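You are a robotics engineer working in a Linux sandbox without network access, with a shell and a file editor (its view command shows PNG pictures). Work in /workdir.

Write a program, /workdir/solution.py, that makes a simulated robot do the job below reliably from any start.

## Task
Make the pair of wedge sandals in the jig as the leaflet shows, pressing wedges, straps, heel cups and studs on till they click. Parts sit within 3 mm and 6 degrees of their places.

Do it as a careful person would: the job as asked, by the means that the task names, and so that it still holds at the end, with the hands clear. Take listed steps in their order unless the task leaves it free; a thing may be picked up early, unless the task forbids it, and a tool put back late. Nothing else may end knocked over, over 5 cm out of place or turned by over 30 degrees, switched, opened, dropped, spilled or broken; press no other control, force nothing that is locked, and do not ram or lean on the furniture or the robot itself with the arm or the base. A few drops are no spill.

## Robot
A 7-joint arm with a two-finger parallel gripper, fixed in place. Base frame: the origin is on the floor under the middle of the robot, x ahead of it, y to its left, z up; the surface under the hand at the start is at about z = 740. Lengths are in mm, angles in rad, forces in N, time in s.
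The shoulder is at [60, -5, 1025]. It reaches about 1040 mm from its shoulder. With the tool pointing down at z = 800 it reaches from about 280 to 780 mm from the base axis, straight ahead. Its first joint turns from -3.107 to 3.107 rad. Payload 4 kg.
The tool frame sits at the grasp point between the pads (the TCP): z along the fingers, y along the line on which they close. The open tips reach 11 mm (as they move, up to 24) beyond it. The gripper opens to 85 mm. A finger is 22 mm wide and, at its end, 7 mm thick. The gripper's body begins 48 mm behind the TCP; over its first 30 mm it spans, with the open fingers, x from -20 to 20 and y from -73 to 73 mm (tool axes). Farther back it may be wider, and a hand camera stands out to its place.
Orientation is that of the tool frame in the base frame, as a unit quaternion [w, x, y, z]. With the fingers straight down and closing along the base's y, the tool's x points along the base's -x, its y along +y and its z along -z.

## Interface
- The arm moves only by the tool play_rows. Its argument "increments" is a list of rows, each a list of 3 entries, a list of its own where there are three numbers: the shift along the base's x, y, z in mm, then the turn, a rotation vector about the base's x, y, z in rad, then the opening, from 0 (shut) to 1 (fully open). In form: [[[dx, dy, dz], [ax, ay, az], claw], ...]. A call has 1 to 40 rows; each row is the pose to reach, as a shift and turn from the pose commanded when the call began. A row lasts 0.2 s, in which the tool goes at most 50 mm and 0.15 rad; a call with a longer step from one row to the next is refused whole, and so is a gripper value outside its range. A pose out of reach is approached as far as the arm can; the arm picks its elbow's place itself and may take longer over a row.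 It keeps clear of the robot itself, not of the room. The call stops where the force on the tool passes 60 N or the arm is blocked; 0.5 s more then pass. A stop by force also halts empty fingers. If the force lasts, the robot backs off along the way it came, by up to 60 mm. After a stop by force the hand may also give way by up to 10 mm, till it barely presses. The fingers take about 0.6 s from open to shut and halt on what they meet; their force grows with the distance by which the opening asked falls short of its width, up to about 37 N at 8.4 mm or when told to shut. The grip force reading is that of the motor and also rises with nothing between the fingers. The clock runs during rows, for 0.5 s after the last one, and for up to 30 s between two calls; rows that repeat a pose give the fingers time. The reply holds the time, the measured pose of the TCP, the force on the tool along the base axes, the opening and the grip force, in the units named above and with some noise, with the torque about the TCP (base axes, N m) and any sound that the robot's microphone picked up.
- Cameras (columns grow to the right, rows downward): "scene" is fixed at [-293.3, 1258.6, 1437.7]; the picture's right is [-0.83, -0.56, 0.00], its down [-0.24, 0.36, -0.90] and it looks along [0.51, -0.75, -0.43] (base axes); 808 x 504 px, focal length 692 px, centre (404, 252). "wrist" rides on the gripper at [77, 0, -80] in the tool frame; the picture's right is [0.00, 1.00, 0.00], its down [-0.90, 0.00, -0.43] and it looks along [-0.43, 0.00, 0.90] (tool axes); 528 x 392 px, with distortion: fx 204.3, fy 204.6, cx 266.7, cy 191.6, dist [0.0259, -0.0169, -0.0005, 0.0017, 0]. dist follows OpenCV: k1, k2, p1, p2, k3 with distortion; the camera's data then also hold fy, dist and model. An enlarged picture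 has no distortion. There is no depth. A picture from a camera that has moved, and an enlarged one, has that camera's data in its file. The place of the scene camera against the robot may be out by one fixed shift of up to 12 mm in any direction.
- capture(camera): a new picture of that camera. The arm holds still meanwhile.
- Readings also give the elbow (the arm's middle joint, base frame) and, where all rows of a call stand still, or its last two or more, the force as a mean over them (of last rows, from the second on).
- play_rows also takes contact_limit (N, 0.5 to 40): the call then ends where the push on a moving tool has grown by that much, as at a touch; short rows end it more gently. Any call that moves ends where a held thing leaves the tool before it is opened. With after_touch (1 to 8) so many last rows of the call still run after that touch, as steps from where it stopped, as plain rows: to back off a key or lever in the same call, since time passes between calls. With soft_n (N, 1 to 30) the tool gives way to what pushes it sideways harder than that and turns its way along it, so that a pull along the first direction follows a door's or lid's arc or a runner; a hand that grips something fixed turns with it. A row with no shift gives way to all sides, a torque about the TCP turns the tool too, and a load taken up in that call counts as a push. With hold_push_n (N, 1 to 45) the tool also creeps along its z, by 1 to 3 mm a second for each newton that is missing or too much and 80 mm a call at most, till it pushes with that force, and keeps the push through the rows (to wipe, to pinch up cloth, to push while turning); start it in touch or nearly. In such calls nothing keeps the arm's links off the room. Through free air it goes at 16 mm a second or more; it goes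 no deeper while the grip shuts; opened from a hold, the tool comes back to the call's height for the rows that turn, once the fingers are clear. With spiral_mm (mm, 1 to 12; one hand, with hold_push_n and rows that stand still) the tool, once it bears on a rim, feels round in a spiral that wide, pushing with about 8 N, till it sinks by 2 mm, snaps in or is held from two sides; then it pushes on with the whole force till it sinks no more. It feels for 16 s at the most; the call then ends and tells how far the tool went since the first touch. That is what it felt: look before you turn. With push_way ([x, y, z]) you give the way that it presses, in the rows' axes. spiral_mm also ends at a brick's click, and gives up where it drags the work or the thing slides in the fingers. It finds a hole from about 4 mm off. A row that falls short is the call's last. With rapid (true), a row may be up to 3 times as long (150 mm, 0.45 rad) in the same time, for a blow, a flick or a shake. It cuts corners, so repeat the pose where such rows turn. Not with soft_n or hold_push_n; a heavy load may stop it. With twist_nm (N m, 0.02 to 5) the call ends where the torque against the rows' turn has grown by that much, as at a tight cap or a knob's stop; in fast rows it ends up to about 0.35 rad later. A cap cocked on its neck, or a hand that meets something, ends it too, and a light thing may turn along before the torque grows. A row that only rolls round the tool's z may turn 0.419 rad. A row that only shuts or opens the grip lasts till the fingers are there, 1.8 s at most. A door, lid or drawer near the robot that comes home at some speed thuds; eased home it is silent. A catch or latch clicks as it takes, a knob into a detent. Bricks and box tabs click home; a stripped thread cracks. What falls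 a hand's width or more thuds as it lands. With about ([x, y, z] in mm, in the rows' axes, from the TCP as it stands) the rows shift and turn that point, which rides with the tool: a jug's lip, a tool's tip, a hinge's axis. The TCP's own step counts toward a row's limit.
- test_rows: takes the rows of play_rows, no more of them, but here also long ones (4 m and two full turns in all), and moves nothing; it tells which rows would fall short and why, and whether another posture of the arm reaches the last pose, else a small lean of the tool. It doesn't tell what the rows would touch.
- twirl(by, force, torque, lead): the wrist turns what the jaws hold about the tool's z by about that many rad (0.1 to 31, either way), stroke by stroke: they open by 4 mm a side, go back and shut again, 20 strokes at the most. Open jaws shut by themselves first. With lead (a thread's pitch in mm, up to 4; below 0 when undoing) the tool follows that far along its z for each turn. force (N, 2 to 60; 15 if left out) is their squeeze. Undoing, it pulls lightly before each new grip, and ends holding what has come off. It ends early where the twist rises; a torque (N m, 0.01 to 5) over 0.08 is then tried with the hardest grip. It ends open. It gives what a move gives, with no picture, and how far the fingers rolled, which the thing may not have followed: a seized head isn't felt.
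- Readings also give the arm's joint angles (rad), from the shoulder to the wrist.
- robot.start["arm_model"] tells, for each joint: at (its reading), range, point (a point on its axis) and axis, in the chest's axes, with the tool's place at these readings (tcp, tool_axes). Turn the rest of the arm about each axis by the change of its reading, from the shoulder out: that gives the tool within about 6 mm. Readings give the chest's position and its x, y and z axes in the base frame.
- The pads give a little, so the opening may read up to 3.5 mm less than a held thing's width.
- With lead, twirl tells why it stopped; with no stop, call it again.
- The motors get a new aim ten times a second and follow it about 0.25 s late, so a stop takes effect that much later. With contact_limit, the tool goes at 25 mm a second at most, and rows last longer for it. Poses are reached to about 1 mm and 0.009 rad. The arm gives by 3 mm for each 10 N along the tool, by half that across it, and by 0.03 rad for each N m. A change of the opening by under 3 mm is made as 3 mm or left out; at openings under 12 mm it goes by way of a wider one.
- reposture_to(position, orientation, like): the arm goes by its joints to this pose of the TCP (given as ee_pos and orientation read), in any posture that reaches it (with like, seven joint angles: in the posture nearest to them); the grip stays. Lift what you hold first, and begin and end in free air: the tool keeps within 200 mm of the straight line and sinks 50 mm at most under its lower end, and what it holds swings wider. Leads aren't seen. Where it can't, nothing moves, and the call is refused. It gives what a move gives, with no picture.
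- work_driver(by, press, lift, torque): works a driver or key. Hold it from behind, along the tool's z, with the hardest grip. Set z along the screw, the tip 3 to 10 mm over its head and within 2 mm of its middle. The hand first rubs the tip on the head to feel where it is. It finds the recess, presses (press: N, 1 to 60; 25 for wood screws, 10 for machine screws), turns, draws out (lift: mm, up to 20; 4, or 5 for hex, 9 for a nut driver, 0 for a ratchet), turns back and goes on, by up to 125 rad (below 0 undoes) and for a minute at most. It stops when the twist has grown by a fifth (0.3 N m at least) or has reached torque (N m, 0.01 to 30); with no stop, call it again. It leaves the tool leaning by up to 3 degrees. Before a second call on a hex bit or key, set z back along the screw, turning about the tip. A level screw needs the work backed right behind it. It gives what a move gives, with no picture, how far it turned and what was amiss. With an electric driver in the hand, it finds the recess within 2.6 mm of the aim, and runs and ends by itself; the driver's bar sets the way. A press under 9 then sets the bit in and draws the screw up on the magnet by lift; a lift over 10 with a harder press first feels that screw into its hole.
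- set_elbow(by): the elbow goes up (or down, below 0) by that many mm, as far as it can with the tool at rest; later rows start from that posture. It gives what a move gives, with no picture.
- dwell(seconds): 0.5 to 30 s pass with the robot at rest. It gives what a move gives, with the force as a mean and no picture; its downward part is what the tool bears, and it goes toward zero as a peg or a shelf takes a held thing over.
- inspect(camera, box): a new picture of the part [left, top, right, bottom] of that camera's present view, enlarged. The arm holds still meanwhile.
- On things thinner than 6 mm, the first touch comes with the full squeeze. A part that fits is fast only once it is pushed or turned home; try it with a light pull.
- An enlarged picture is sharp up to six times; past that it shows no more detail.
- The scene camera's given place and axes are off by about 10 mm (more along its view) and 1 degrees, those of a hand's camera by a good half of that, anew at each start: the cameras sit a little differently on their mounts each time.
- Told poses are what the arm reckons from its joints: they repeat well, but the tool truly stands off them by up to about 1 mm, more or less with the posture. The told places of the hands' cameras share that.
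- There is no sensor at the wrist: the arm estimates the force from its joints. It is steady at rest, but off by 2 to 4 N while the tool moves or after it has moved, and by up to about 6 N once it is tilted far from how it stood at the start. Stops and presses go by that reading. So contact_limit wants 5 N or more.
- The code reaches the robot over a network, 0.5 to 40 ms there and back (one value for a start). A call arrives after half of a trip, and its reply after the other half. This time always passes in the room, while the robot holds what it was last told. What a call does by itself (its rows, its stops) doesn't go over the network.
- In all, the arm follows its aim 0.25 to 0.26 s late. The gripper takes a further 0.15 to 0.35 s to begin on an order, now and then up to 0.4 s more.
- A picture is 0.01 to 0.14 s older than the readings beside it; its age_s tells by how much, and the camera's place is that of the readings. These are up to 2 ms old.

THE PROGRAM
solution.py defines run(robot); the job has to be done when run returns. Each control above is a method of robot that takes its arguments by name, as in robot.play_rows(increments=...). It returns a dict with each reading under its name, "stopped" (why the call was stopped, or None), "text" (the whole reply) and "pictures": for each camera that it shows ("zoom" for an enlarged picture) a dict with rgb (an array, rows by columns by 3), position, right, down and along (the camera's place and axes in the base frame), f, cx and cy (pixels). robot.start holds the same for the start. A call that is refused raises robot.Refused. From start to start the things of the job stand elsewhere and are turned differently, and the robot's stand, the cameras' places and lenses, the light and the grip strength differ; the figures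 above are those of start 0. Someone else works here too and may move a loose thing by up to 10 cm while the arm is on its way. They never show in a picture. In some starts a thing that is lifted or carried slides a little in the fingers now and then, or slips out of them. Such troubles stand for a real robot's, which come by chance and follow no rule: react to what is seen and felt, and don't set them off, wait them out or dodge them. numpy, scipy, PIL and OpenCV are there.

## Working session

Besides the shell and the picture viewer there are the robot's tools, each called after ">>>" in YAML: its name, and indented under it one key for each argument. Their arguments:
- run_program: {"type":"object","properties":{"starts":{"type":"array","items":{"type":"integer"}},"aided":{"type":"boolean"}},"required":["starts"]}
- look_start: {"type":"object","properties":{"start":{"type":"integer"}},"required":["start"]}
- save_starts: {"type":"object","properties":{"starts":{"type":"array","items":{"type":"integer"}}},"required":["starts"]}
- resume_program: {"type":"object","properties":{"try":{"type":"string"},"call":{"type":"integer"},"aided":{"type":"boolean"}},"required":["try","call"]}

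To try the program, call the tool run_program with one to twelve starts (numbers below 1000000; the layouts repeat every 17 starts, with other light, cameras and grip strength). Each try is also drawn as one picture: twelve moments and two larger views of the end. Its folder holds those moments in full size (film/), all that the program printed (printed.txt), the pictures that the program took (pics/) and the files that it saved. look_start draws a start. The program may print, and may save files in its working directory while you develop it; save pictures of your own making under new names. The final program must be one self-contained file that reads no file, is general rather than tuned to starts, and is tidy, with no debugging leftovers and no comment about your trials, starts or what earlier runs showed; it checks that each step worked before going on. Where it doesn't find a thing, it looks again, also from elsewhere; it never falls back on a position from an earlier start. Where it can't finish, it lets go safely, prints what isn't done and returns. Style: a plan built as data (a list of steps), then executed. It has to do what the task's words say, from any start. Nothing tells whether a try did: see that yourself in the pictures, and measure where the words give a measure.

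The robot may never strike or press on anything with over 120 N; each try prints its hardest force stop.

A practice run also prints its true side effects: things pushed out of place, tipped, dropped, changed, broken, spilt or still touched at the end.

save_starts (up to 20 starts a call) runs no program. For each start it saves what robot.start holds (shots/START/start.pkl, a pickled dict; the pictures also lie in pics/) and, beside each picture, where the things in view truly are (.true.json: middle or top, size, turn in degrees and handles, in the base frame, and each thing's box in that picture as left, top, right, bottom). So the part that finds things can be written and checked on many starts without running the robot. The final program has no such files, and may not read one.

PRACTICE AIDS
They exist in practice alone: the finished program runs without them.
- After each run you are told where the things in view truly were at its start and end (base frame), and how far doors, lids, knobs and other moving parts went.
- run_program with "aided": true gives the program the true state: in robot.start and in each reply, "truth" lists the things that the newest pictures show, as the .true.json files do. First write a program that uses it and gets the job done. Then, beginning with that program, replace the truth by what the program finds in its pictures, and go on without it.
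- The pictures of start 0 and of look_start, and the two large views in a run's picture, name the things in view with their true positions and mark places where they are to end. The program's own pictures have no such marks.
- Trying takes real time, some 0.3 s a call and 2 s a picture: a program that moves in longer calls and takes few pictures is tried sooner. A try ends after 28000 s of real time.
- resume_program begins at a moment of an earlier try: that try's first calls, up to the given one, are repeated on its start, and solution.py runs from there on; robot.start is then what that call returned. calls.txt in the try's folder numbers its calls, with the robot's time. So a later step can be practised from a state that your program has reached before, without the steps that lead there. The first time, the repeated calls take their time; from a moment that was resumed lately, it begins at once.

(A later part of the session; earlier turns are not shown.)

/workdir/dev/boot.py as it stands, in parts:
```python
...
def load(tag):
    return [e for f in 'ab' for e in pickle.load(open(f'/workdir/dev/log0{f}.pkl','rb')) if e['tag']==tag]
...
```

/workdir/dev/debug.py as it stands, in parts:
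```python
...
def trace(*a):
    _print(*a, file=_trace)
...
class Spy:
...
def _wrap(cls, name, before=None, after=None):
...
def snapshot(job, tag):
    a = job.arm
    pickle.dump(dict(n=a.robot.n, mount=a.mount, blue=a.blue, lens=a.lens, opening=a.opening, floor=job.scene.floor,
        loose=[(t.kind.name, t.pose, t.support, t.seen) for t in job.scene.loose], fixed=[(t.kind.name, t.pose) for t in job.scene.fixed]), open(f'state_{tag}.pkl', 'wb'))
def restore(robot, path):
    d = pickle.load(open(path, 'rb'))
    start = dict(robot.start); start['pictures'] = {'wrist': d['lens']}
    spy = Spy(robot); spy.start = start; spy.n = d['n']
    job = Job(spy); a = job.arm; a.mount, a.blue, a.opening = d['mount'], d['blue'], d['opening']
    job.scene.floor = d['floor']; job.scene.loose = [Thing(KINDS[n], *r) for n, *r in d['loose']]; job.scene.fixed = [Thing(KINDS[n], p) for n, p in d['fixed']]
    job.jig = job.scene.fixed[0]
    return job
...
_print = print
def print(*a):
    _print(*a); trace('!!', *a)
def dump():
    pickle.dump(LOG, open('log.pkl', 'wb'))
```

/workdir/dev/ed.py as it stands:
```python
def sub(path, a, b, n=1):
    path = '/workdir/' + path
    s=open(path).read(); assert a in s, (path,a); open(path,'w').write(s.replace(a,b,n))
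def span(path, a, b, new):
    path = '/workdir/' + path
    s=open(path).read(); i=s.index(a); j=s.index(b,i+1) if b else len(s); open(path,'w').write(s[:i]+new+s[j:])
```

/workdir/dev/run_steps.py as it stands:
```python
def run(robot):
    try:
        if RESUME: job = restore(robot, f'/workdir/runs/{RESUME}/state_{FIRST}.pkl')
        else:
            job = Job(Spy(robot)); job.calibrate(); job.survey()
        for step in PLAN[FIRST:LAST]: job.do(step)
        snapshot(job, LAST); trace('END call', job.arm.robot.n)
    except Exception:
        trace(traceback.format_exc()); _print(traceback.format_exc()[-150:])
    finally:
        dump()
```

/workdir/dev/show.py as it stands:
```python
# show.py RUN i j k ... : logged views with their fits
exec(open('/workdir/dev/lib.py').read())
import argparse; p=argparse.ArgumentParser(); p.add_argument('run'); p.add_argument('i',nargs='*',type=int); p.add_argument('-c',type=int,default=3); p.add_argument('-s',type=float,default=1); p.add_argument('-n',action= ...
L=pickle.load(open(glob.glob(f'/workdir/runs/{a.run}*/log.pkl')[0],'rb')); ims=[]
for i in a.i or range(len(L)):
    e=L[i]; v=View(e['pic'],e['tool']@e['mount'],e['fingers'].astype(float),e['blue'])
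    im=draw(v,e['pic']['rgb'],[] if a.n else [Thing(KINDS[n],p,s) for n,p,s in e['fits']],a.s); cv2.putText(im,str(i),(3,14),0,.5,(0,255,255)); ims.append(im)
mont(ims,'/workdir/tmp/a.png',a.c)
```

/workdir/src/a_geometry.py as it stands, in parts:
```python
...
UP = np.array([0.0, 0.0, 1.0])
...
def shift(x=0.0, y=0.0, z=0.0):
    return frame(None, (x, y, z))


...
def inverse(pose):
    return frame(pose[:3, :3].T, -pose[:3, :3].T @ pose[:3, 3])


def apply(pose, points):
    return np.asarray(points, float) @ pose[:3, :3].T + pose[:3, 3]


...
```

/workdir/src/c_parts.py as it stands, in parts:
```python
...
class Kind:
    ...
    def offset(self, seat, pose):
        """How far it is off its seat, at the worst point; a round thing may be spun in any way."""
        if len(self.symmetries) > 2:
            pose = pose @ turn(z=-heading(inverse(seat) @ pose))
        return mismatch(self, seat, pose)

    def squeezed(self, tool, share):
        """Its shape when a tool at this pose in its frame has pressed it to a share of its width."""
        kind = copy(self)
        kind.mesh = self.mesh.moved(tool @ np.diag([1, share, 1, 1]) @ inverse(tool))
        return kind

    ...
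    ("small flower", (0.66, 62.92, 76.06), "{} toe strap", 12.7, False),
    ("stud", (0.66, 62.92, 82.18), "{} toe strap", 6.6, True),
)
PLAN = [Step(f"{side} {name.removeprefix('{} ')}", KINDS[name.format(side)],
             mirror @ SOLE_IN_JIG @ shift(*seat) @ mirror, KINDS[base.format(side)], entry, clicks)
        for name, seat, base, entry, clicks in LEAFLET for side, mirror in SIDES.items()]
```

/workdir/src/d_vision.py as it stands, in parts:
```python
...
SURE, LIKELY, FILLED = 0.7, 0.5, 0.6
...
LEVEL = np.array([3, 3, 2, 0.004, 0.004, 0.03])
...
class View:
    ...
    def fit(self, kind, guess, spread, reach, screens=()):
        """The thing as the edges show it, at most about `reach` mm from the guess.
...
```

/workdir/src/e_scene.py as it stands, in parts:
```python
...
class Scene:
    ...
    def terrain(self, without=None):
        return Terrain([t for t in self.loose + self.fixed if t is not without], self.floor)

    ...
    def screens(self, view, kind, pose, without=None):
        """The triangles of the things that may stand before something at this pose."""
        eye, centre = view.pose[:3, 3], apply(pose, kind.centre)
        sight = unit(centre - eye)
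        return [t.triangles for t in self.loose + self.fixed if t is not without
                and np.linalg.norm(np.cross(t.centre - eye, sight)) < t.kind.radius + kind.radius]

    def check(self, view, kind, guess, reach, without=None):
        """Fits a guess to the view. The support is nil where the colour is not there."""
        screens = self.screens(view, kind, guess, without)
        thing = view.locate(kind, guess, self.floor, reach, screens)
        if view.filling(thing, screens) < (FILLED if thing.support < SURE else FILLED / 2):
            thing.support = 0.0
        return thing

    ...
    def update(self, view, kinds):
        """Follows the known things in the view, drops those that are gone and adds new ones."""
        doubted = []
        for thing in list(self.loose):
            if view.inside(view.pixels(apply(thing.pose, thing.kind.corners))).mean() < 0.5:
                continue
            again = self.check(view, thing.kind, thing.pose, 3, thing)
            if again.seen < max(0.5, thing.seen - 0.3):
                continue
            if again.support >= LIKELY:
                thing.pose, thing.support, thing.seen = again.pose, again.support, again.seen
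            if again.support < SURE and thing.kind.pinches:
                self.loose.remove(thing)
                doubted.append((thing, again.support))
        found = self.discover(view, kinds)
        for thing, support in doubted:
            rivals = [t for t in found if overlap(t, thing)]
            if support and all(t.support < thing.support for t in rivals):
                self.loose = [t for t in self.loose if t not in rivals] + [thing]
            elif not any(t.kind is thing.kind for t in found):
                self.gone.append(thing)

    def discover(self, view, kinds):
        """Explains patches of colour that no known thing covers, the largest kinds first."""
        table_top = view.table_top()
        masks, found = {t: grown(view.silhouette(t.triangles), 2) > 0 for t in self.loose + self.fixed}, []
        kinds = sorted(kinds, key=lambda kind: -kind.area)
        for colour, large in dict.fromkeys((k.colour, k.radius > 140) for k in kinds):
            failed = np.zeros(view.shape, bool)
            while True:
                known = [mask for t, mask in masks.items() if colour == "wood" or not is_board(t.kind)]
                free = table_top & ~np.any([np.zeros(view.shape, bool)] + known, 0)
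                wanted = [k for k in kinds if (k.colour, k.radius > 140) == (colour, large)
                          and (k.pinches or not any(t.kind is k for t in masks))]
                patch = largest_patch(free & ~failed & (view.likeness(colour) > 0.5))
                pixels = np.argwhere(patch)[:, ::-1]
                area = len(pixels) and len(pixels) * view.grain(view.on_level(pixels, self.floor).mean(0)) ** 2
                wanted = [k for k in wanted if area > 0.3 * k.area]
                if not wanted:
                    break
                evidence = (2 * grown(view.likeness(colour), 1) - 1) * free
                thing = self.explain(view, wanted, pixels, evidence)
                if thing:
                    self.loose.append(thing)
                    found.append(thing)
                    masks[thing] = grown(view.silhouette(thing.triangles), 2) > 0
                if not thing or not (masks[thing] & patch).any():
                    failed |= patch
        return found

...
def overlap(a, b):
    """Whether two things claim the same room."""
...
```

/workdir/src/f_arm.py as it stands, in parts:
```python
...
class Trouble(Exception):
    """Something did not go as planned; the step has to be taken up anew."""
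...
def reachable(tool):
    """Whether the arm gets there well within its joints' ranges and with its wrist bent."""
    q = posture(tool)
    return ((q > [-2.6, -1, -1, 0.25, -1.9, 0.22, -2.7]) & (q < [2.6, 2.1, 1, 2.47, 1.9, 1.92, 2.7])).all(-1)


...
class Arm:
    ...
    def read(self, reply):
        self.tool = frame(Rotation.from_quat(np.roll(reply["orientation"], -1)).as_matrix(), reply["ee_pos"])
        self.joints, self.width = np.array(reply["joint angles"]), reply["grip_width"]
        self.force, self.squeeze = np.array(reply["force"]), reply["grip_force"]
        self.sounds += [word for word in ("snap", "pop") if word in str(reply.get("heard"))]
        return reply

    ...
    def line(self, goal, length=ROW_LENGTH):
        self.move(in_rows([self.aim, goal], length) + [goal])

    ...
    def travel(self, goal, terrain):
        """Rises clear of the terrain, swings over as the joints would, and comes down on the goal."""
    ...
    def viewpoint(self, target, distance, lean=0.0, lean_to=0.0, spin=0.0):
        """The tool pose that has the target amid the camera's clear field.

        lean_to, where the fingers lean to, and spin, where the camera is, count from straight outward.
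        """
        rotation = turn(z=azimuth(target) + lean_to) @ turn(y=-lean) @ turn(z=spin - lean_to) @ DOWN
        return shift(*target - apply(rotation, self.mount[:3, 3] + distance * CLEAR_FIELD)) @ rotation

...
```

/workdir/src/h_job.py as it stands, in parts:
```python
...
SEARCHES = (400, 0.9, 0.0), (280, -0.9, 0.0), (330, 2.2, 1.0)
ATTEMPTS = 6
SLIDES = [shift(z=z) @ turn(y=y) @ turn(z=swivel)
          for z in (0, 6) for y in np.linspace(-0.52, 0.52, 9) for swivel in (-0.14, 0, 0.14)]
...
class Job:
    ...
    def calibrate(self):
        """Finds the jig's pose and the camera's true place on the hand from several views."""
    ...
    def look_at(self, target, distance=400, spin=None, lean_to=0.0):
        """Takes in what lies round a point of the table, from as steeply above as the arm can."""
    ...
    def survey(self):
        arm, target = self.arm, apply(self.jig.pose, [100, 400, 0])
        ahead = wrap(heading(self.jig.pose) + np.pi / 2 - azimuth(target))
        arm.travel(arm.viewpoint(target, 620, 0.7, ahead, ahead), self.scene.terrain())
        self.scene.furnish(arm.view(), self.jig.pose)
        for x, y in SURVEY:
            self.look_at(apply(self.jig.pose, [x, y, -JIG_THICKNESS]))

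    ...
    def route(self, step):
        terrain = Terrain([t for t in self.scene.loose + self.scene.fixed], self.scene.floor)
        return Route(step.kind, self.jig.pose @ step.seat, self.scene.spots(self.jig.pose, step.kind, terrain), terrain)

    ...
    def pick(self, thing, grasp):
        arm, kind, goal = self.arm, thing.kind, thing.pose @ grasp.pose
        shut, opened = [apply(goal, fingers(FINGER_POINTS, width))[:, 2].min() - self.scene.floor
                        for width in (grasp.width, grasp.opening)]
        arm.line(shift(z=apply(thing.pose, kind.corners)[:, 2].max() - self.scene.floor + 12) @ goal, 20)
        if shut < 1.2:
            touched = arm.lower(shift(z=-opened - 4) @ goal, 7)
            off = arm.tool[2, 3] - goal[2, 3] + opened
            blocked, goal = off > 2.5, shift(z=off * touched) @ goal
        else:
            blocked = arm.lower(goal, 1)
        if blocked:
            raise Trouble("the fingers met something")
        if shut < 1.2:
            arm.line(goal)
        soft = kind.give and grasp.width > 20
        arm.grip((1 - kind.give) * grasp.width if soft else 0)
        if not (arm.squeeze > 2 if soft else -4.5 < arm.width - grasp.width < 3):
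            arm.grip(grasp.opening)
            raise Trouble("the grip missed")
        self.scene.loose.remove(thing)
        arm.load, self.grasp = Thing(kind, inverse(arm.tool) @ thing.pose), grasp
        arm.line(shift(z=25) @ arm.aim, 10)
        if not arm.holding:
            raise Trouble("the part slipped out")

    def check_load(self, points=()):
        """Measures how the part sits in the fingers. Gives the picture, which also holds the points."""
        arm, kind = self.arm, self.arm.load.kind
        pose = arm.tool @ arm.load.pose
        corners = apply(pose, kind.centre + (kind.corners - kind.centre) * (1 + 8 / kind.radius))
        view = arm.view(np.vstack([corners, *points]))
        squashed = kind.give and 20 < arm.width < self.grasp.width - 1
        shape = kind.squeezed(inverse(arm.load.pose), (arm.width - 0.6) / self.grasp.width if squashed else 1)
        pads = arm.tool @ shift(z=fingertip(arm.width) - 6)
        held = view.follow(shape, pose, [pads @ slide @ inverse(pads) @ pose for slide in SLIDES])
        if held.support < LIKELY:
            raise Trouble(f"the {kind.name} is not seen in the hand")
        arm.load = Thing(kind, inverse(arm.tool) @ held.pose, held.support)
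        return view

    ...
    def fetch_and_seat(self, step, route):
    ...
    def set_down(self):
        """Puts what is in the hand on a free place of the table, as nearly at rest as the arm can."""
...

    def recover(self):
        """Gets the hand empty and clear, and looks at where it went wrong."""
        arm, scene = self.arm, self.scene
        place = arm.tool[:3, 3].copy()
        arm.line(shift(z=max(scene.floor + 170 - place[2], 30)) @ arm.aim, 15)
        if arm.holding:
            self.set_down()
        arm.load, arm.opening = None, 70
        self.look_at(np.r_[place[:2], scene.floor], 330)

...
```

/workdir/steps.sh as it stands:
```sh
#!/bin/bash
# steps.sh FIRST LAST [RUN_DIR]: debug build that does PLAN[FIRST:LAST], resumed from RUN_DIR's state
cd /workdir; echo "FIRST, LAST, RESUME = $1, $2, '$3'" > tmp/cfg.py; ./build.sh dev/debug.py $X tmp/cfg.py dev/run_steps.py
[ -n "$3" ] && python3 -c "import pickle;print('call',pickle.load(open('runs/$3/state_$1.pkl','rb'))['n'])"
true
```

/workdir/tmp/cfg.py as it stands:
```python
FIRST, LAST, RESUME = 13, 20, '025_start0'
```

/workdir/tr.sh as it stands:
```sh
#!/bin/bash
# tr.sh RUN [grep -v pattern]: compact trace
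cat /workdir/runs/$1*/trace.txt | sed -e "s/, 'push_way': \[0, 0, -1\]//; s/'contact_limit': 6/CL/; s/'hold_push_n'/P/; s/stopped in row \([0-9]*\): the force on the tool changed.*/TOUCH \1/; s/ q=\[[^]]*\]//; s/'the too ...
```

```bash
cd /workdir && cat src/a_geometry.py src/b_mesh.py dev/lib.py dev/ed.py
```

```text
"""Makes the pair of wedge sandals in the jig, in the order of the leaflet.

Every part is a small 3D model that is fitted to the edges in enlarged pictures of the
wrist camera. Lengths are in mm, angles in rad, poses are 4 x 4 matrices in the base frame.
"""
from copy import copy
from typing import NamedTuple

import cv2
import numpy as np
from scipy import ndimage
from scipy.optimize import least_squares
from scipy.spatial import cKDTree
from scipy.spatial.transform import Rotation, Slerp

# ------------------------------------------------------------------------------ geometry

UP = np.array([0.0, 0.0, 1.0])


def unit(v):
    v = np.asarray(v, float)
    return v / np.maximum(np.linalg.norm(v, axis=-1, keepdims=True), 1e-12)


def wrap(angle):
    return (angle + np.pi) % (2 * np.pi) - np.pi


def frame(rotation=None, position=(0, 0, 0)):
    pose = np.eye(4)
    if rotation is not None:
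        pose[:3, :3] = rotation
    pose[:3, 3] = position
    return pose


def shift(x=0.0, y=0.0, z=0.0):
    return frame(None, (x, y, z))


def turn(x=0.0, y=0.0, z=0.0):
    return frame(cv2.Rodrigues(np.array([x, y, z], float))[0])


def nudge(step):
    """The pose for a shift (first three numbers) and a rotation vector (last three)."""
    return shift(*step[:3]) @ turn(*step[3:])


def inverse(pose):
    return frame(pose[:3, :3].T, -pose[:3, :3].T @ pose[:3, 3])


def apply(pose, points):
    return np.asarray(points, float) @ pose[:3, :3].T + pose[:3, 3]


def rotation_vector(pose):
    return Rotation.from_matrix(pose[:3, :3]).as_rotvec()


def difference(a, b):
    """Distance and angle between two poses."""
    return np.linalg.norm(a[:3, 3] - b[:3, 3]), np.linalg.norm(rotation_vector(inverse(a) @ b))


def between(a, b, share):
    step = inverse(a) @ b
    return a @ nudge(share * np.r_[step[:3, 3], rotation_vector(step)])


def heading(pose):
    return np.arctan2(pose[1, 0], pose[0, 0])


def align(a, b):
    """The shortest turn that takes direction a to direction b."""
    axis = np.cross(unit(a), unit(b))
    return turn(*unit(axis) * np.arctan2(np.linalg.norm(axis), unit(a) @ unit(b)))


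# -------------------------------------------------------------------------------- meshes


def area_normal(ring):
    return unit(np.cross(ring, np.roll(ring, -1, 0)).sum(0))


def cap(ring):
    """Triangles that fill a nearly flat polygon, cut off ear by ear."""
    normal, left, triangles = area_normal(ring), np.array(ring), []
    while len(left) > 2:
        corners = np.stack([np.roll(left, 1, 0), left, np.roll(left, -1, 0)], 1)
        inward = np.cross(normal, np.roll(corners, -1, 1) - corners)
        depth = inward @ left.T - (inward * corners).sum(2)[..., None]
        bulging = (inward[:, 0] * (corners[:, 2] - corners[:, 1])).sum(1) > 1e-9
        blocked = ~bulging | (depth > 1e-9).all(1).any(1)
        ear = np.argmin(np.linalg.norm(corners[:, 0] - corners[:, 2], axis=1) + 1e4 * blocked)
        triangles.append(corners[ear])
        left = np.delete(left, ear, 0)
    return np.array(triangles)


class Mesh:
    """Triangles, and edges as (start, end, normal of one face, normal of the other)."""

    def __init__(self, triangles, edges):
        self.triangles, self.edges = triangles, edges

    def __add__(self, other):
        return Mesh(np.vstack([self.triangles, other.triangles]),
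                    np.vstack([self.edges, other.edges]))

    def moved(self, pose):
        """The mesh under any affine map, mirrors and shears included."""
        triangles = apply(pose, self.triangles)
        normals = unit(self.edges[:, 2:] @ np.linalg.inv(pose[:3, :3]))
        return Mesh(triangles if np.linalg.det(pose) > 0 else triangles[:, ::-1],
                    np.concatenate([apply(pose, self.edges[:, :2]), normals], 1))

    def without_edges(self):
        return Mesh(self.triangles, self.edges[:0])


def joined(meshes):
    return sum(meshes[1:], meshes[0])


def loft(rings):
    """The solid through closed rings of equally many points."""
    rings = np.array(rings, float)
    if area_normal(rings[0]) @ (rings[1] - rings[0]).mean(0) < 0:
        rings = rings[:, ::-1]
    ahead = np.roll(rings, -1, 1)
    a, b, c, d = rings[:-1], ahead[:-1], ahead[1:], rings[1:]
    sides = unit(np.cross(c - a, d - b))
    ends = np.array([-area_normal(rings[0]), area_normal(rings[-1])])[:, None] + 0 * sides[:1]
    bands = np.concatenate([ends[:1], sides, ends[1:]])
    around = np.stack([rings, ahead, bands[:-1], bands[1:]], 2)
    along = np.stack([a, d, np.roll(sides, 1, 1), sides], 2)
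    walls = np.stack([np.stack([a, b, c], 2), np.stack([a, c, d], 2)]).reshape(-1, 3, 3)
    return Mesh(np.vstack([walls, cap(rings[0][::-1]), cap(rings[-1])]),
                np.vstack([around.reshape(-1, 4, 3), along.reshape(-1, 4, 3)]))


def level(outline, z):
    return np.c_[outline, np.zeros(len(outline)) + z]


def inset(outline, by):
    """A counter-clockwise outline with its corners drawn in."""
    along = unit(np.roll(outline, -1, 0) - outline)
    after = np.c_[-along[:, 1], along[:, 0]]
    before = np.roll(after, 1, 0)
    mitre = (before + after) / np.maximum(1 + (before * after).sum(1), 0.5)[:, None]
    return outline + mitre * np.reshape(by, (-1, 1))


def prism(outline, bottom, top, bevel=0.0):
    rings = [level(outline, bottom), level(outline, top - bevel)]
    return loft(rings + ([level(inset(outline, bevel), top)] if np.any(bevel) else []))


def circle(radius, sides=20):
    angle = np.arange(sides) * 2 * np.pi / sides
    return np.c_[np.cos(angle), np.sin(angle)] * radius


def rectangle(x0, x1, y0, y1):
    return np.array([[x0, y0], [x1, y0], [x1, y1], [x0, y1]], float)


def lathe(profile, sides=20):
    return loft([level(circle(radius, sides), z) for radius, z in profile])


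def marking(outline, z):
    """A closed line on a level face: a print, or the rim of a hole."""
    ring = level(outline, z)
    up = np.tile(UP, (len(ring), 1))
    return Mesh(np.zeros((0, 3, 3)), np.stack([ring, np.roll(ring, -1, 0), up, 0 * up], 1))


def arch(span, height, rise, width, thickness, bevel):
    """A band that stands on two legs at z = 0, spans x and is wide along y."""
    angle = np.linspace(0, np.pi, 21)
    a, b = (span - thickness) / 2, rise - thickness / 2
    path = np.c_[a * np.cos(angle), 0 * angle, height - rise + b * np.sin(angle)]
    outward = unit(np.c_[b * np.cos(angle), 0 * angle, a * np.sin(angle)])
    path = np.vstack([[a, 0, 0], path, [-a, 0, 0]])
    outward = np.vstack([outward[0], outward, outward[-1]])
    t, w = thickness / 2, width / 2
    half = np.array([[t, bevel - w], [t, w - bevel], [t - bevel, w], [bevel - t, w]])
    section = np.vstack([half, -half]) if bevel else rectangle(-t, t, -w, w)
    return loft(path[:, None] + outward[:, None] * section[:, :1] + section[:, 1:] * [0, 1, 0])


import glob,sys,pickle,json,time
for _f in sorted(glob.glob('/workdir/src/*.py')): exec(compile(open(_f).read(),_f,'exec'))
sys.path.insert(0,'/workdir'); from mont import mont
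np.set_printoptions(precision=2,suppress=True,linewidth=170)
def draw(view,rgb,things,scale=1.0,label=True):
    im=cv2.resize(np.ascontiguousarray(rgb[...,::-1]),None,fx=scale,fy=scale,interpolation=cv2.INTER_CUBIC)
    for t in things:
        if not view.inside(view.pixels(apply(t.pose,t.kind.corners))).any(): continue
        P=view.edges(t.kind,t.pose,[])[0]
        for u in view.pixels(apply(t.pose,P)): cv2.circle(im,tuple(((u+.5)*scale*8-4).astype(int)),5,(0,255,0),-1,cv2.LINE_AA,3)
        u=view.pixels(t.centre)*scale
        if label and abs(u).max()<3000: cv2.putText(im,''.join(w[:3] for w in t.kind.name.split())+f' {t.support:.2f}',(int(u[0])-30,int(u[1])),0,0.4,(0,255,255),1,cv2.LINE_AA)
    return im
def describe(t):
    return f"{t.kind.name:16s} c={t.centre.round(1)} yaw={np.degrees(heading(t.pose)):.1f} tilt={np.degrees(np.arccos(np.clip(t.pose[2,2],-1,1))):.1f} sup={t.support:.2f} seen={t.seen:.2f}"
def state(path):
    d=pickle.load(open(glob.glob(path)[0],'rb')); s=Scene(); s.floor=d['floor']
    s.loose=[Thing(KINDS[n],*r) for n,*r in d['loose']]; s.fixed=[Thing(KINDS[n],p) for n,p in d['fixed']]
    j=Job.__new__(Job); j.scene=s; j.jig=s.fixed[0]; return j
def topmap(terrain, marks=(), path='/workdir/tmp/a.png', scale=1.0):
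    h=terrain.heights[1]; im=cv2.applyColorMap((np.sqrt(((h-terrain.floor)/120).clip(0,1))*255).astype(np.uint8),cv2.COLORMAP_JET)
    for m in marks:
        c=(np.array(m[:2])-terrain.origin).astype(int); cv2.circle(im,(int(c[1]),int(c[0])),6,(255,255,255),2)
    im=np.ascontiguousarray(im[::-1,::-1]); im=cv2.resize(im,None,fx=scale,fy=scale)
    if path: cv2.imwrite(path,im)
    return im
def logview(run,i):
    e=pickle.load(open(glob.glob(f'/workdir/runs/{run}*/log.pkl')[0],'rb'))[i]
    return View(e['pic'],e['tool']@e['mount'],e['fingers'].astype(float),e['blue']),e
def sub(path, a, b, n=1):
    path = '/workdir/' + path
    s=open(path).read(); assert a in s, (path,a); open(path,'w').write(s.replace(a,b,n))
def span(path, a, b, new):
    path = '/workdir/' + path
    s=open(path).read(); i=s.index(a); j=s.index(b,i+1) if b else len(s); open(path,'w').write(s[:i]+new+s[j:])
```

```bash
cd /workdir && cat > tmp/e.py <<'EOF'
exec(open('/workdir/dev/ed.py').read())
sub('src/h_job.py', "-4.5 < arm.width - grasp.width < 3)", "abs(arm.width - grasp.width) < 5)")
span('src/h_job.py', "        squashed = kind.give and", "        pads = ", '''        share = 1 - kind.give if arm.width < 20 else min((arm.width - 0.6) / self.grasp.width, 1)
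        shape = kind.squeezed(inverse(arm.load.pose), share if kind.give and share < 0.975 else 1)
''')
span('src/e_scene.py', "            again = self.check(view, thing.kind, thing.pose, 3, thing)", "    def discover", '''            again = self.check(view, thing.kind, thing.pose, 3, thing)
            if again.seen < max(0.5, thing.seen - 0.3):
                continue
            if again.support < SURE:
                again = max(again, self.check(view, thing.kind, thing.pose, 7, thing), key=lambda t: t.support)
            if again.support >= LIKELY:
                thing.pose, thing.seen = again.pose, again.seen
            thing.support = again.support
            if thing.support < SURE and thing.kind.pinches:
                self.loose.remove(thing)
                doubted.append(thing)
        found = self.discover(view, kinds)
        for thing in doubted:
            rivals = [t for t in found if overlap(t, thing)]
            if thing.support and all(t.support < thing.support for t in rivals):
                self.loose = [t for t in self.loose if t not in rivals] + [thing]
            elif not any(t.kind is thing.kind for t in found):
                self.gone.append(thing)

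''')
EOF
python3 tmp/e.py; ls runs | tail -5; ./steps.sh 17 20 027_start0; cat runs/027_start0/calls.txt | tail -2
```

```text
023_start0
024_start0
025_start0
026_start0
027_start0
1756 solution.py
call 546
605 1083.2 s play_rows
606 1083.3 s inspect
```

>>> resume_program:
  try: "027_start0"
  call: 546

```text
start 0: the program ran to its end; ended at 1072 s after 60 calls; force stops 0; side effects: none; picture: runs/028_start0/film.png
truly, at the start (base frame, mm): left outsole middle [442.0, 235.0, 752.0], turned -87.0 degrees; left midsole middle [435.0, 347.0, 744.0], turned -90.0 degrees; large flower middle [543.0, 509.0, 743.0], turned 34.0 degrees; small flower middle [720.0, 226.0, 743.0], turned -126.0 degrees; right outsole middle [436.0, -130.0, 752.0], turned 104.0 degrees; right midsole middle [450.0, -259.0, 744.0], turned -90.0 degrees; large flower middle [713.0, -3.0, 743.0], turned -88.0 degrees; small flower middle [708.0, 84.0, 743.0], turned 117.0 degrees; left cork wedge middle [404.0, 539.0, 758.0], turned -3.0 degrees; left toe strap middle [735.0, 395.0, 751.0], turned 86.0 degrees; narrow strap middle [833.0, 304.0, 749.0], turned 48.0 degrees; instep strap middle [643.0, 205.0, 754.0], turned 47.0 degrees; heel cup middle [612.0, 141.0, 761.0], turned -38.0 degrees; flower stud middle [691.0, 305.0, 746.0], turned -173.0 degrees; right cork wedge middle [457.0, -438.0, 758.0], turned -151.0 degrees; right toe strap middle [629.0, -414.0, 755.0], turned 78.0 degrees
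truly, at the end (base frame, mm): left outsole middle [459.0, 108.0, 762.0], turned -90.0 degrees; left midsole middle [459.0, 108.0, 762.0], turned -90.0 degrees; large flower middle [522.0, 107.0, 824.0], turned 12.0 degrees; small flower middle [522.0, 107.0, 831.0], turned -151.0 degrees; right outsole middle [459.0, -8.0, 762.0], turned -90.0 degrees; right midsole middle [459.0, -8.0, 762.0], turned -90.0 degrees; large flower middle [522.0, -7.0, 824.0], turned -90.0 degrees; small flower middle [522.0, -7.0, 831.0], turned 90.0 degrees; left cork wedge middle [459.0, 108.0, 785.0], turned -90.0 degrees; left toe strap middle [522.0, 107.0, 808.0], turned -90.0 degrees; narrow strap middle [472.0, -12.0, 805.0], turned -90.0 degrees; instep strap middle [425.0, -12.0, 815.0], turned 90.0 degrees; heel cup middle [363.0, 111.0, 814.0], turned -90.0 degrees; flower stud middle [522.0, -7.0, 841.0], turned -179.0 degrees; right cork wedge middle [459.0, -8.0, 785.0], turned -90.0 degrees; right toe strap middle [522.0, -7.0, 808.0], turned -90.0 degrees
```

```bash
cd /workdir && ./tr.sh 028 'play\[[0-9]*\] d=[^{]*$\|^ #.*CL.*w=[0-9.]*/0 $'
```

```text
STEP 17 right small flower call=546 t=0 cpu=1
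 PICK small flower c=[707.9 84.1 742.8] yaw=-2.7 tilt=0.0 sup=0.86 seen=1.00 w=27.8 lean=0 goal=[707.9 84.14 764.21]
 #550 999.9s play[10] d=[ -0.2 -0.1 -23.7] {CL} p=[708.5, 83.9, 762.8] F=[0.7, 0.5, -0.8] w=37.6/0 TOUCH 10
 load sup=0.80 moved [-0.14 0.49 -0.01] [-0.2 -0. -0.1]
 load sup=0.77 moved [-0.02 0. 0.02] [ 0.1 -0. 0. ]
 base [-0.21 0.85 0.58] [ 0.1 -0.02 -0.14]
 AIMED goal=[522.08 -6.67 850.84] off [-0.18 -0.23 15.86] [-0.19 -0.03 -0.09]
 #559 1012.2s play[16] d=[ 0. 0. -18.7] {CL} p=[522.3, -6.7, 851.1] F=[-0.6, -0.1, -0.8] w=30.8/37 TOUCH 16
 base [-0.21 0.86 0.39] [ 0.1 -0.01 -0.26]
 SEEN [0.26 0.28 0.64] [ 0.09 -0.09 0.05] mis=0.8 sup=0.86
STEP 18 left stud call=562 t=1015 cpu=3
 PICK stud c=[ 714.5 -202.9 744.3] yaw=-2.4 tilt=2.9 sup=0.81 seen=1.00 w=14.9 lean=0 goal=[ 714.56 -202.98 764.94]
 load sup=0.88 moved [ 1.03 1.8 -1.23] [ 0.9 -0.6 9.9]
 load sup=0.83 moved [ 0.02 -0.05 -0.09] [ 0.3 -0.3 6. ]
 base [-0.12 0.22 -0.08] [0.01 0. 0.03]
 load sup=0.81 moved [ 0.12 0.05 -0.41] [-0.7 -2. -1.8]
 base [-0.14 0.51 0.11] [-0. 0.02 0.34]
 load sup=0.80 moved [ 0.06 -0.01 -0.12] [ 0. -0.3 -1.1]
 base [-0.05 0.52 0.12] [0. 0.01 0.14]
 AIMED goal=[520.57 107.15 856.84] off [ 0.33 -0.25 9.86] [ 0.09 -0.15 0.04]
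 #579 1036.4s play[11] d=[ -0.1 0. -12.7] {CL} p=[520.8, 107.0, 860.0] F=[0.6, -0.9, -2.5] w=14.8/37 TOUCH 10
 #580 1037.9s play[5] d=[0. 0. 0.] {P: 10.0} p=[521.3, 107.3, 859.7] F=[-1.9, -1.1, 9.6] w=14.8/37 
 #581 1039.5s play[5] d=[0. 0. 0.] {P: 20.0} p=[521.1, 107.2, 858.2] F=[-5.2, -2.1, 18.7] w=14.8/37 {'heard': 'snap'}
 #582 1041.0s play[5] d=[0. 0. 0.] {P: 3.0} p=[521.0, 107.2, 858.2] F=[-0.1, -0.9, 2.4] w=14.8/37 
 base [-0.01 0.72 0.8 ] [ 0.14 -0. 0.08]
 SEEN [0.64 0.13 2.52] [-0.26 0.63 -5.23] mis=2.7 sup=0.96
STEP 19 right stud call=585 t=1044 cpu=4
 PICK stud c=[689.8 305.3 744.7] yaw=7.2 tilt=2.1 sup=0.89 seen=1.00 w=14.9 lean=0 goal=[689.87 305.21 765.29]
 #589 1051.4s play[11] d=[ -0.1 0.1 -28.8] {CL} p=[690.1, 304.9, 764.0] F=[1.5, 1.0, -1.4] w=24.8/1 TOUCH 11
 load sup=0.87 moved [ 0.31 0.17 -0.89] [-0.1 -2. 2.8]
 load sup=0.85 moved [ 0.02 -0.03 -0.12] [ 0.4 -0. -1.4]
 base [-0.52 0.28 -0.01] [ 0. 0.01 -0.4 ]
 load sup=0.86 moved [-0.03 0.02 0.11] [ 0. -0.1 0.1]
 base [-0.09 0.76 0.25] [-0. 0. -0.45]
 AIMED goal=[521.38 -6.76 858.09] off [-0.08 0.56 8.91] [ 0.08 -0.06 -0.16]
 #600 1064.2s play[11] d=[ 0. -0.1 -12.5] {CL} p=[522.0, -6.6, 860.9] F=[0.6, 2.1, -1.3] w=14.8/37 TOUCH 10
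 #601 1065.8s play[5] d=[0. 0. 0.] {P: 10.0} p=[522.1, -6.7, 860.6] F=[-2.8, 2.1, 9.8] w=14.8/37 
 #602 1067.3s play[5] d=[0. 0. 0.] {P: 20.0} p=[521.8, -6.7, 859.5] F=[-5.0, 2.2, 19.3] w=14.8/37 {'heard': 'snap'}
 #603 1068.9s play[5] d=[0. 0. 0.] {P: 3.0} p=[521.8, -6.6, 859.5] F=[-0.1, 2.2, 2.1] w=14.8/37 
 base [-0.26 0.85 0.66] [ 0.11 -0.01 -0.15]
 SEEN [ 0.71 -0.07 2.84] [ 0.12 1.8 -2.95] mis=3.2 sup=0.96
END call 606
```

View /workdir/runs/028_start0/film.png

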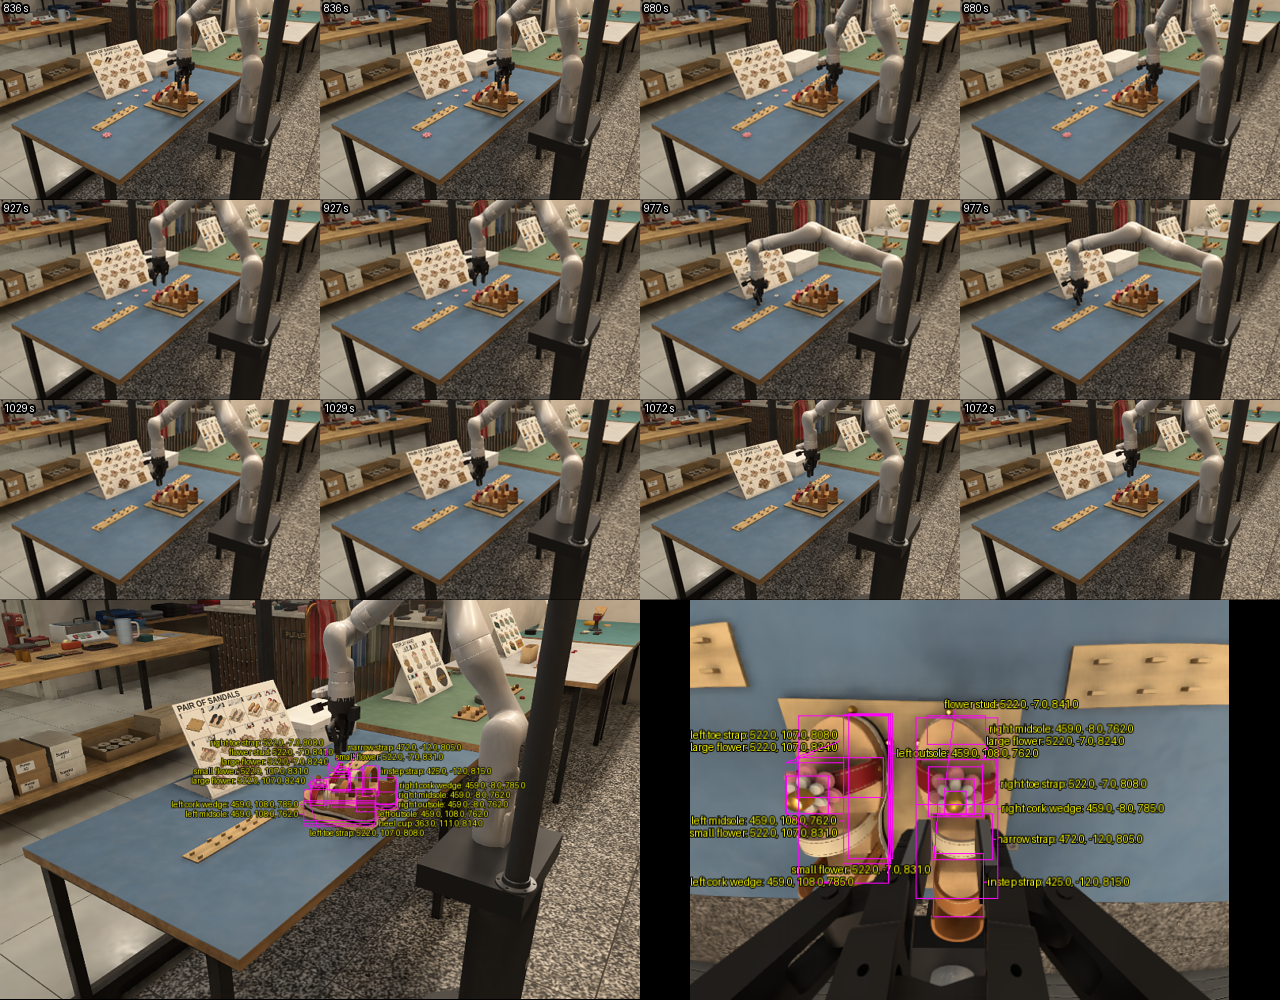

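```bash
cd /workdir && grep -c "view" runs/028_start0/trace.txt; python3 dev/show.py 028 12 13 14 15 -c 2 -s 1.2 ; ls runs/028_start0; cat runs/028_start0/pics/*.true.json 2>/dev/null | head -c 600
```

```text
15
calls.txt
film
film.png
log.pkl
pics
printed.txt
solution.py
state_17.pkl
state_18.pkl
state_19.pkl
state_20.pkl
trace.txtTraceback (most recent call last):
  File "/workdir/dev/show.py", line 6, in <module>
    e=L[i]; v=View(e['pic'],e['tool']@e['mount'],e['fingers'].astype(float),e['blue'])
      ~^^^
IndexError: list index out of range
```

View /workdir/tmp/a.png

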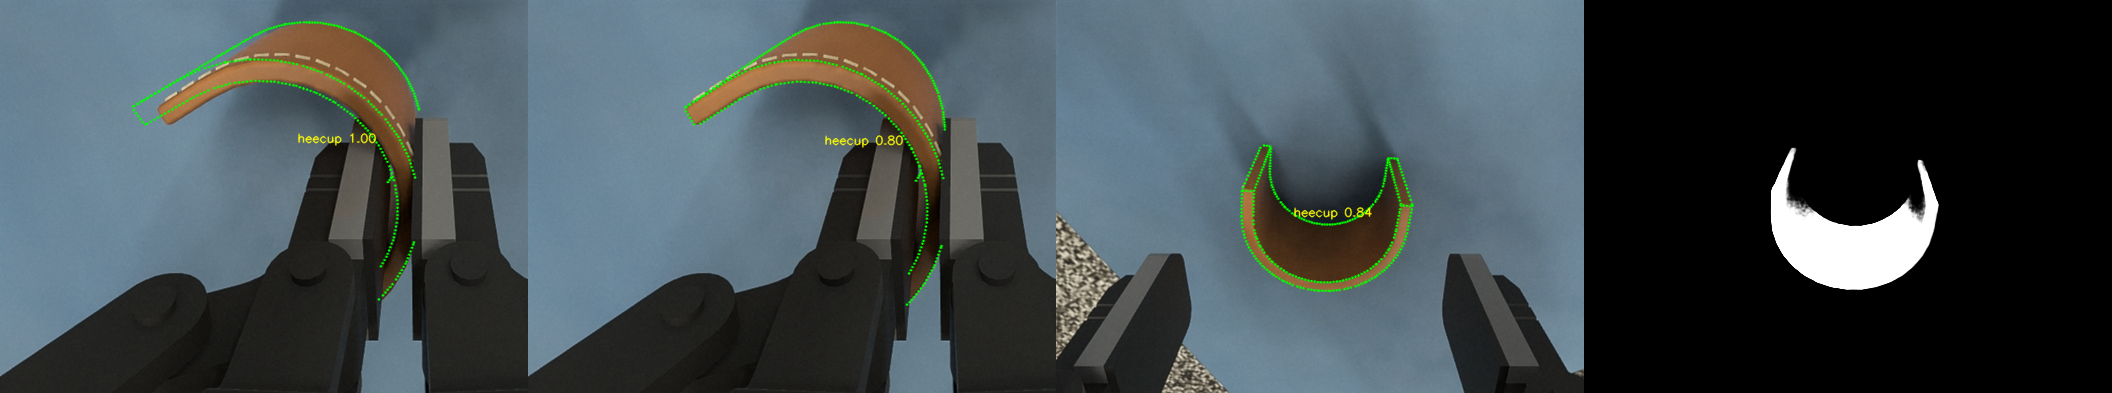

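```bash
cd /workdir && python3 dev/show.py 028 4 9 13 14 -c 2 -s 1.2
```

```text
(no output)
```

View /workdir/tmp/a.png

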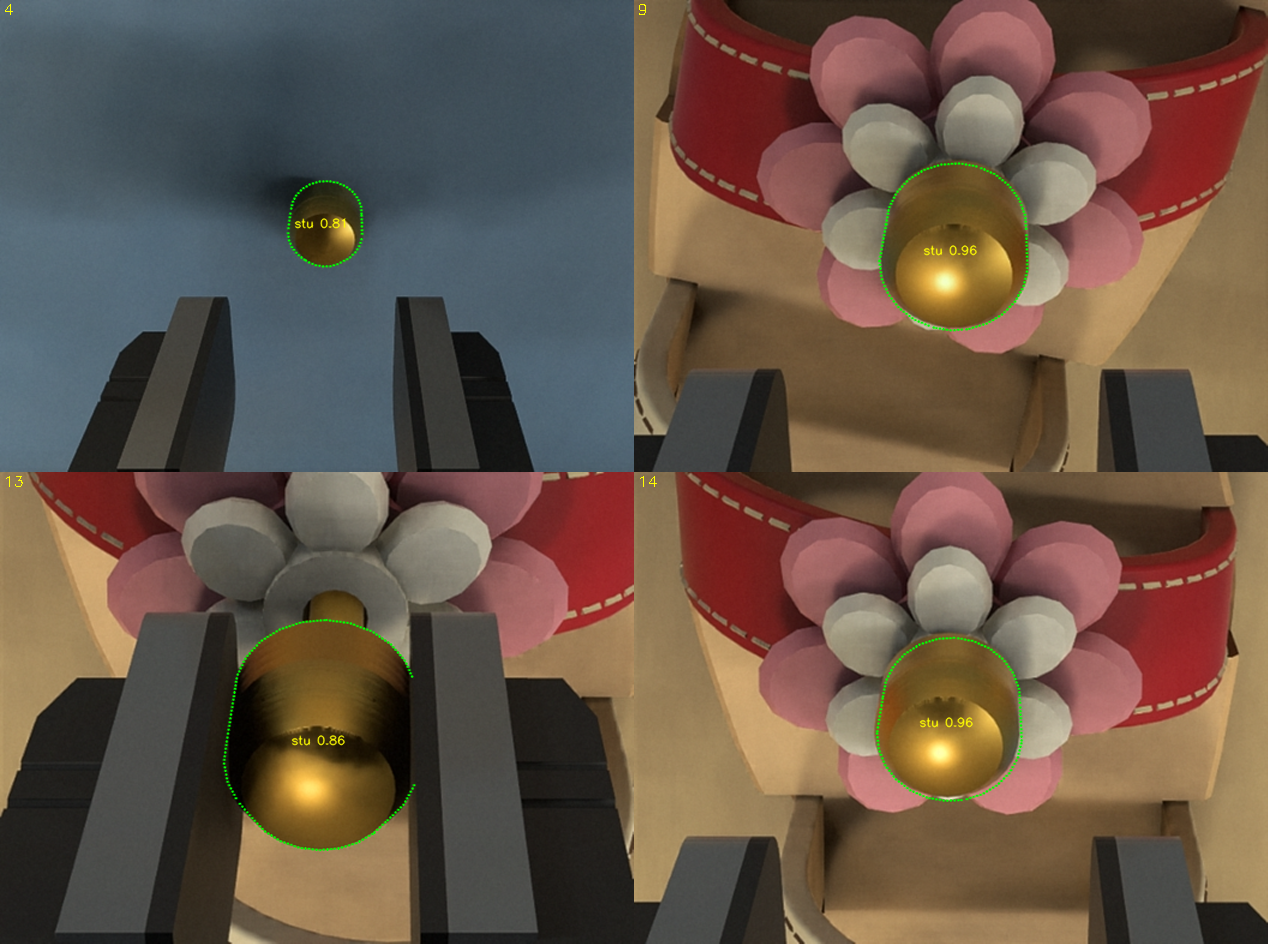

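```bash
cd /workdir && cat > tmp/e.py <<'EOF'
exec(open('/workdir/dev/ed.py').read())
sub('src/c_parts.py', '(0.66, 62.92, 82.18), "{} toe strap", 6.6, True)', '(0.66, 62.92, 84.2), "{} toe strap", 4.6, True)')
span('src/h_job.py', "    def recover(self):", None, '''    def withdraw(self):
        """Gets the hand empty and clear of the work."""
        arm = self.arm
        arm.line(shift(z=max(self.scene.floor + 170 - arm.tool[2, 3], 30)) @ arm.aim, 15)
        if arm.holding:
            self.set_down()
        arm.load, arm.opening = None, 70

    def do(self, step):
        """Takes one step of the plan; after any trouble it looks where that was and starts anew."""
        for attempt in range(ATTEMPTS):
            try:
                if attempt:
                    place = np.r_[self.arm.tool[:2, 3], self.scene.floor]
                    self.withdraw()
                    self.look_at(place, 330)
                return self.fetch_and_seat(step, self.route(step))
            except Missing:
                raise
            except Trouble as trouble:
                print(f"{step.title}: {trouble}")
        raise Trouble(f"the {step.title} would not go on")

    def review(self):
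        """Looks at the finished pair from several sides. Tells the steps whose parts are not in place."""
        arm, scene = self.arm, self.scene
        amiss = {step.title: thing for step, thing in zip(PLAN, scene.fixed[-len(PLAN):])}
        for lean_to, spin in REVIEWS:
            pose = arm.viewpoint(self.jig.centre + 45 * UP, 270, 0.45, lean_to, spin)
            if amiss and reachable(pose):
                arm.travel(pose, scene.terrain())
                view = arm.view(np.vstack([apply(t.pose, t.kind.corners) for t in amiss.values()]))
                for title, thing in list(amiss.items()):
                    seen = view.fit(thing.kind, thing.pose, LEVEL, 2.5, scene.screens(view, thing.kind, thing.pose, thing))
                    if seen.support > LIKELY and thing.kind.offset(thing.pose, seen.pose) < 3:
                        del amiss[title]
        return [step for step in PLAN if step.title in amiss]


def run(robot):
    job, undone = Job(robot), list(PLAN)
    try:
        job.calibrate()
        job.survey()
        while undone:
            job.do(undone[0])
            undone.pop(0)
        undone = job.review()
    except (Trouble, robot.Refused) as trouble:
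        print(f"Stopped: {trouble}")
        with suppress(Trouble, robot.Refused):
            job.withdraw()
    print("Not done: " + ", ".join(step.title for step in undone) if undone else "Both sandals are made.")
''')
sub('src/h_job.py', "ATTEMPTS = 6\n", "REVIEWS = (0, 0), (np.pi / 2, 1.6), (-np.pi / 2, -1.6), (np.pi, 0), (0.8, -1.6), (-0.8, 1.6)\nATTEMPTS = 6\n")
sub('src/a_geometry.py', "from copy import copy\n", "from contextlib import suppress\nfrom copy import copy\n")
EOF
python3 tmp/e.py
cat > dev/run_steps.py <<'EOF'
_run = run
def _rev(self, r, memo):
    trace('REVIEW', [s.title for s in r])
_wrap(Job, 'review', lambda self: snapshot(self, 20), _rev)
def run(robot):
    try:
        if not RESUME and LAST == 20: return _run(Spy(robot))
        if RESUME: job = restore(robot, f'/workdir/runs/{RESUME}/state_{FIRST}.pkl')
        else:
            job = Job(Spy(robot)); job.calibrate(); job.survey()
        for step in PLAN[FIRST:LAST]: job.do(step)
        if LAST == 20: job.review()
        snapshot(job, LAST); trace('END call', job.arm.robot.n)
    except Exception:
        trace(traceback.format_exc()); _print(traceback.format_exc()[-150:])
    finally:
        dump()
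EOF
./steps.sh 0 20; df -h /workdir | tail -1; du -sh runs; du -sh runs/027_start0/*
```

```text
1796 solution.py
/dev/vda        252G  2.4G   79G   3% /
889M	runs
16K	runs/027_start0/calls.txt
4.3M	runs/027_start0/film
1.3M	runs/027_start0/film.png
21M	runs/027_start0/log.pkl
9.1M	runs/027_start0/pics
4.0K	runs/027_start0/printed.txt
88K	runs/027_start0/solution.py
616K	runs/027_start0/state_13.pkl
616K	runs/027_start0/state_14.pkl
616K	runs/027_start0/state_15.pkl
616K	runs/027_start0/state_16.pkl
616K	runs/027_start0/state_17.pkl
24K	runs/027_start0/trace.txt
```

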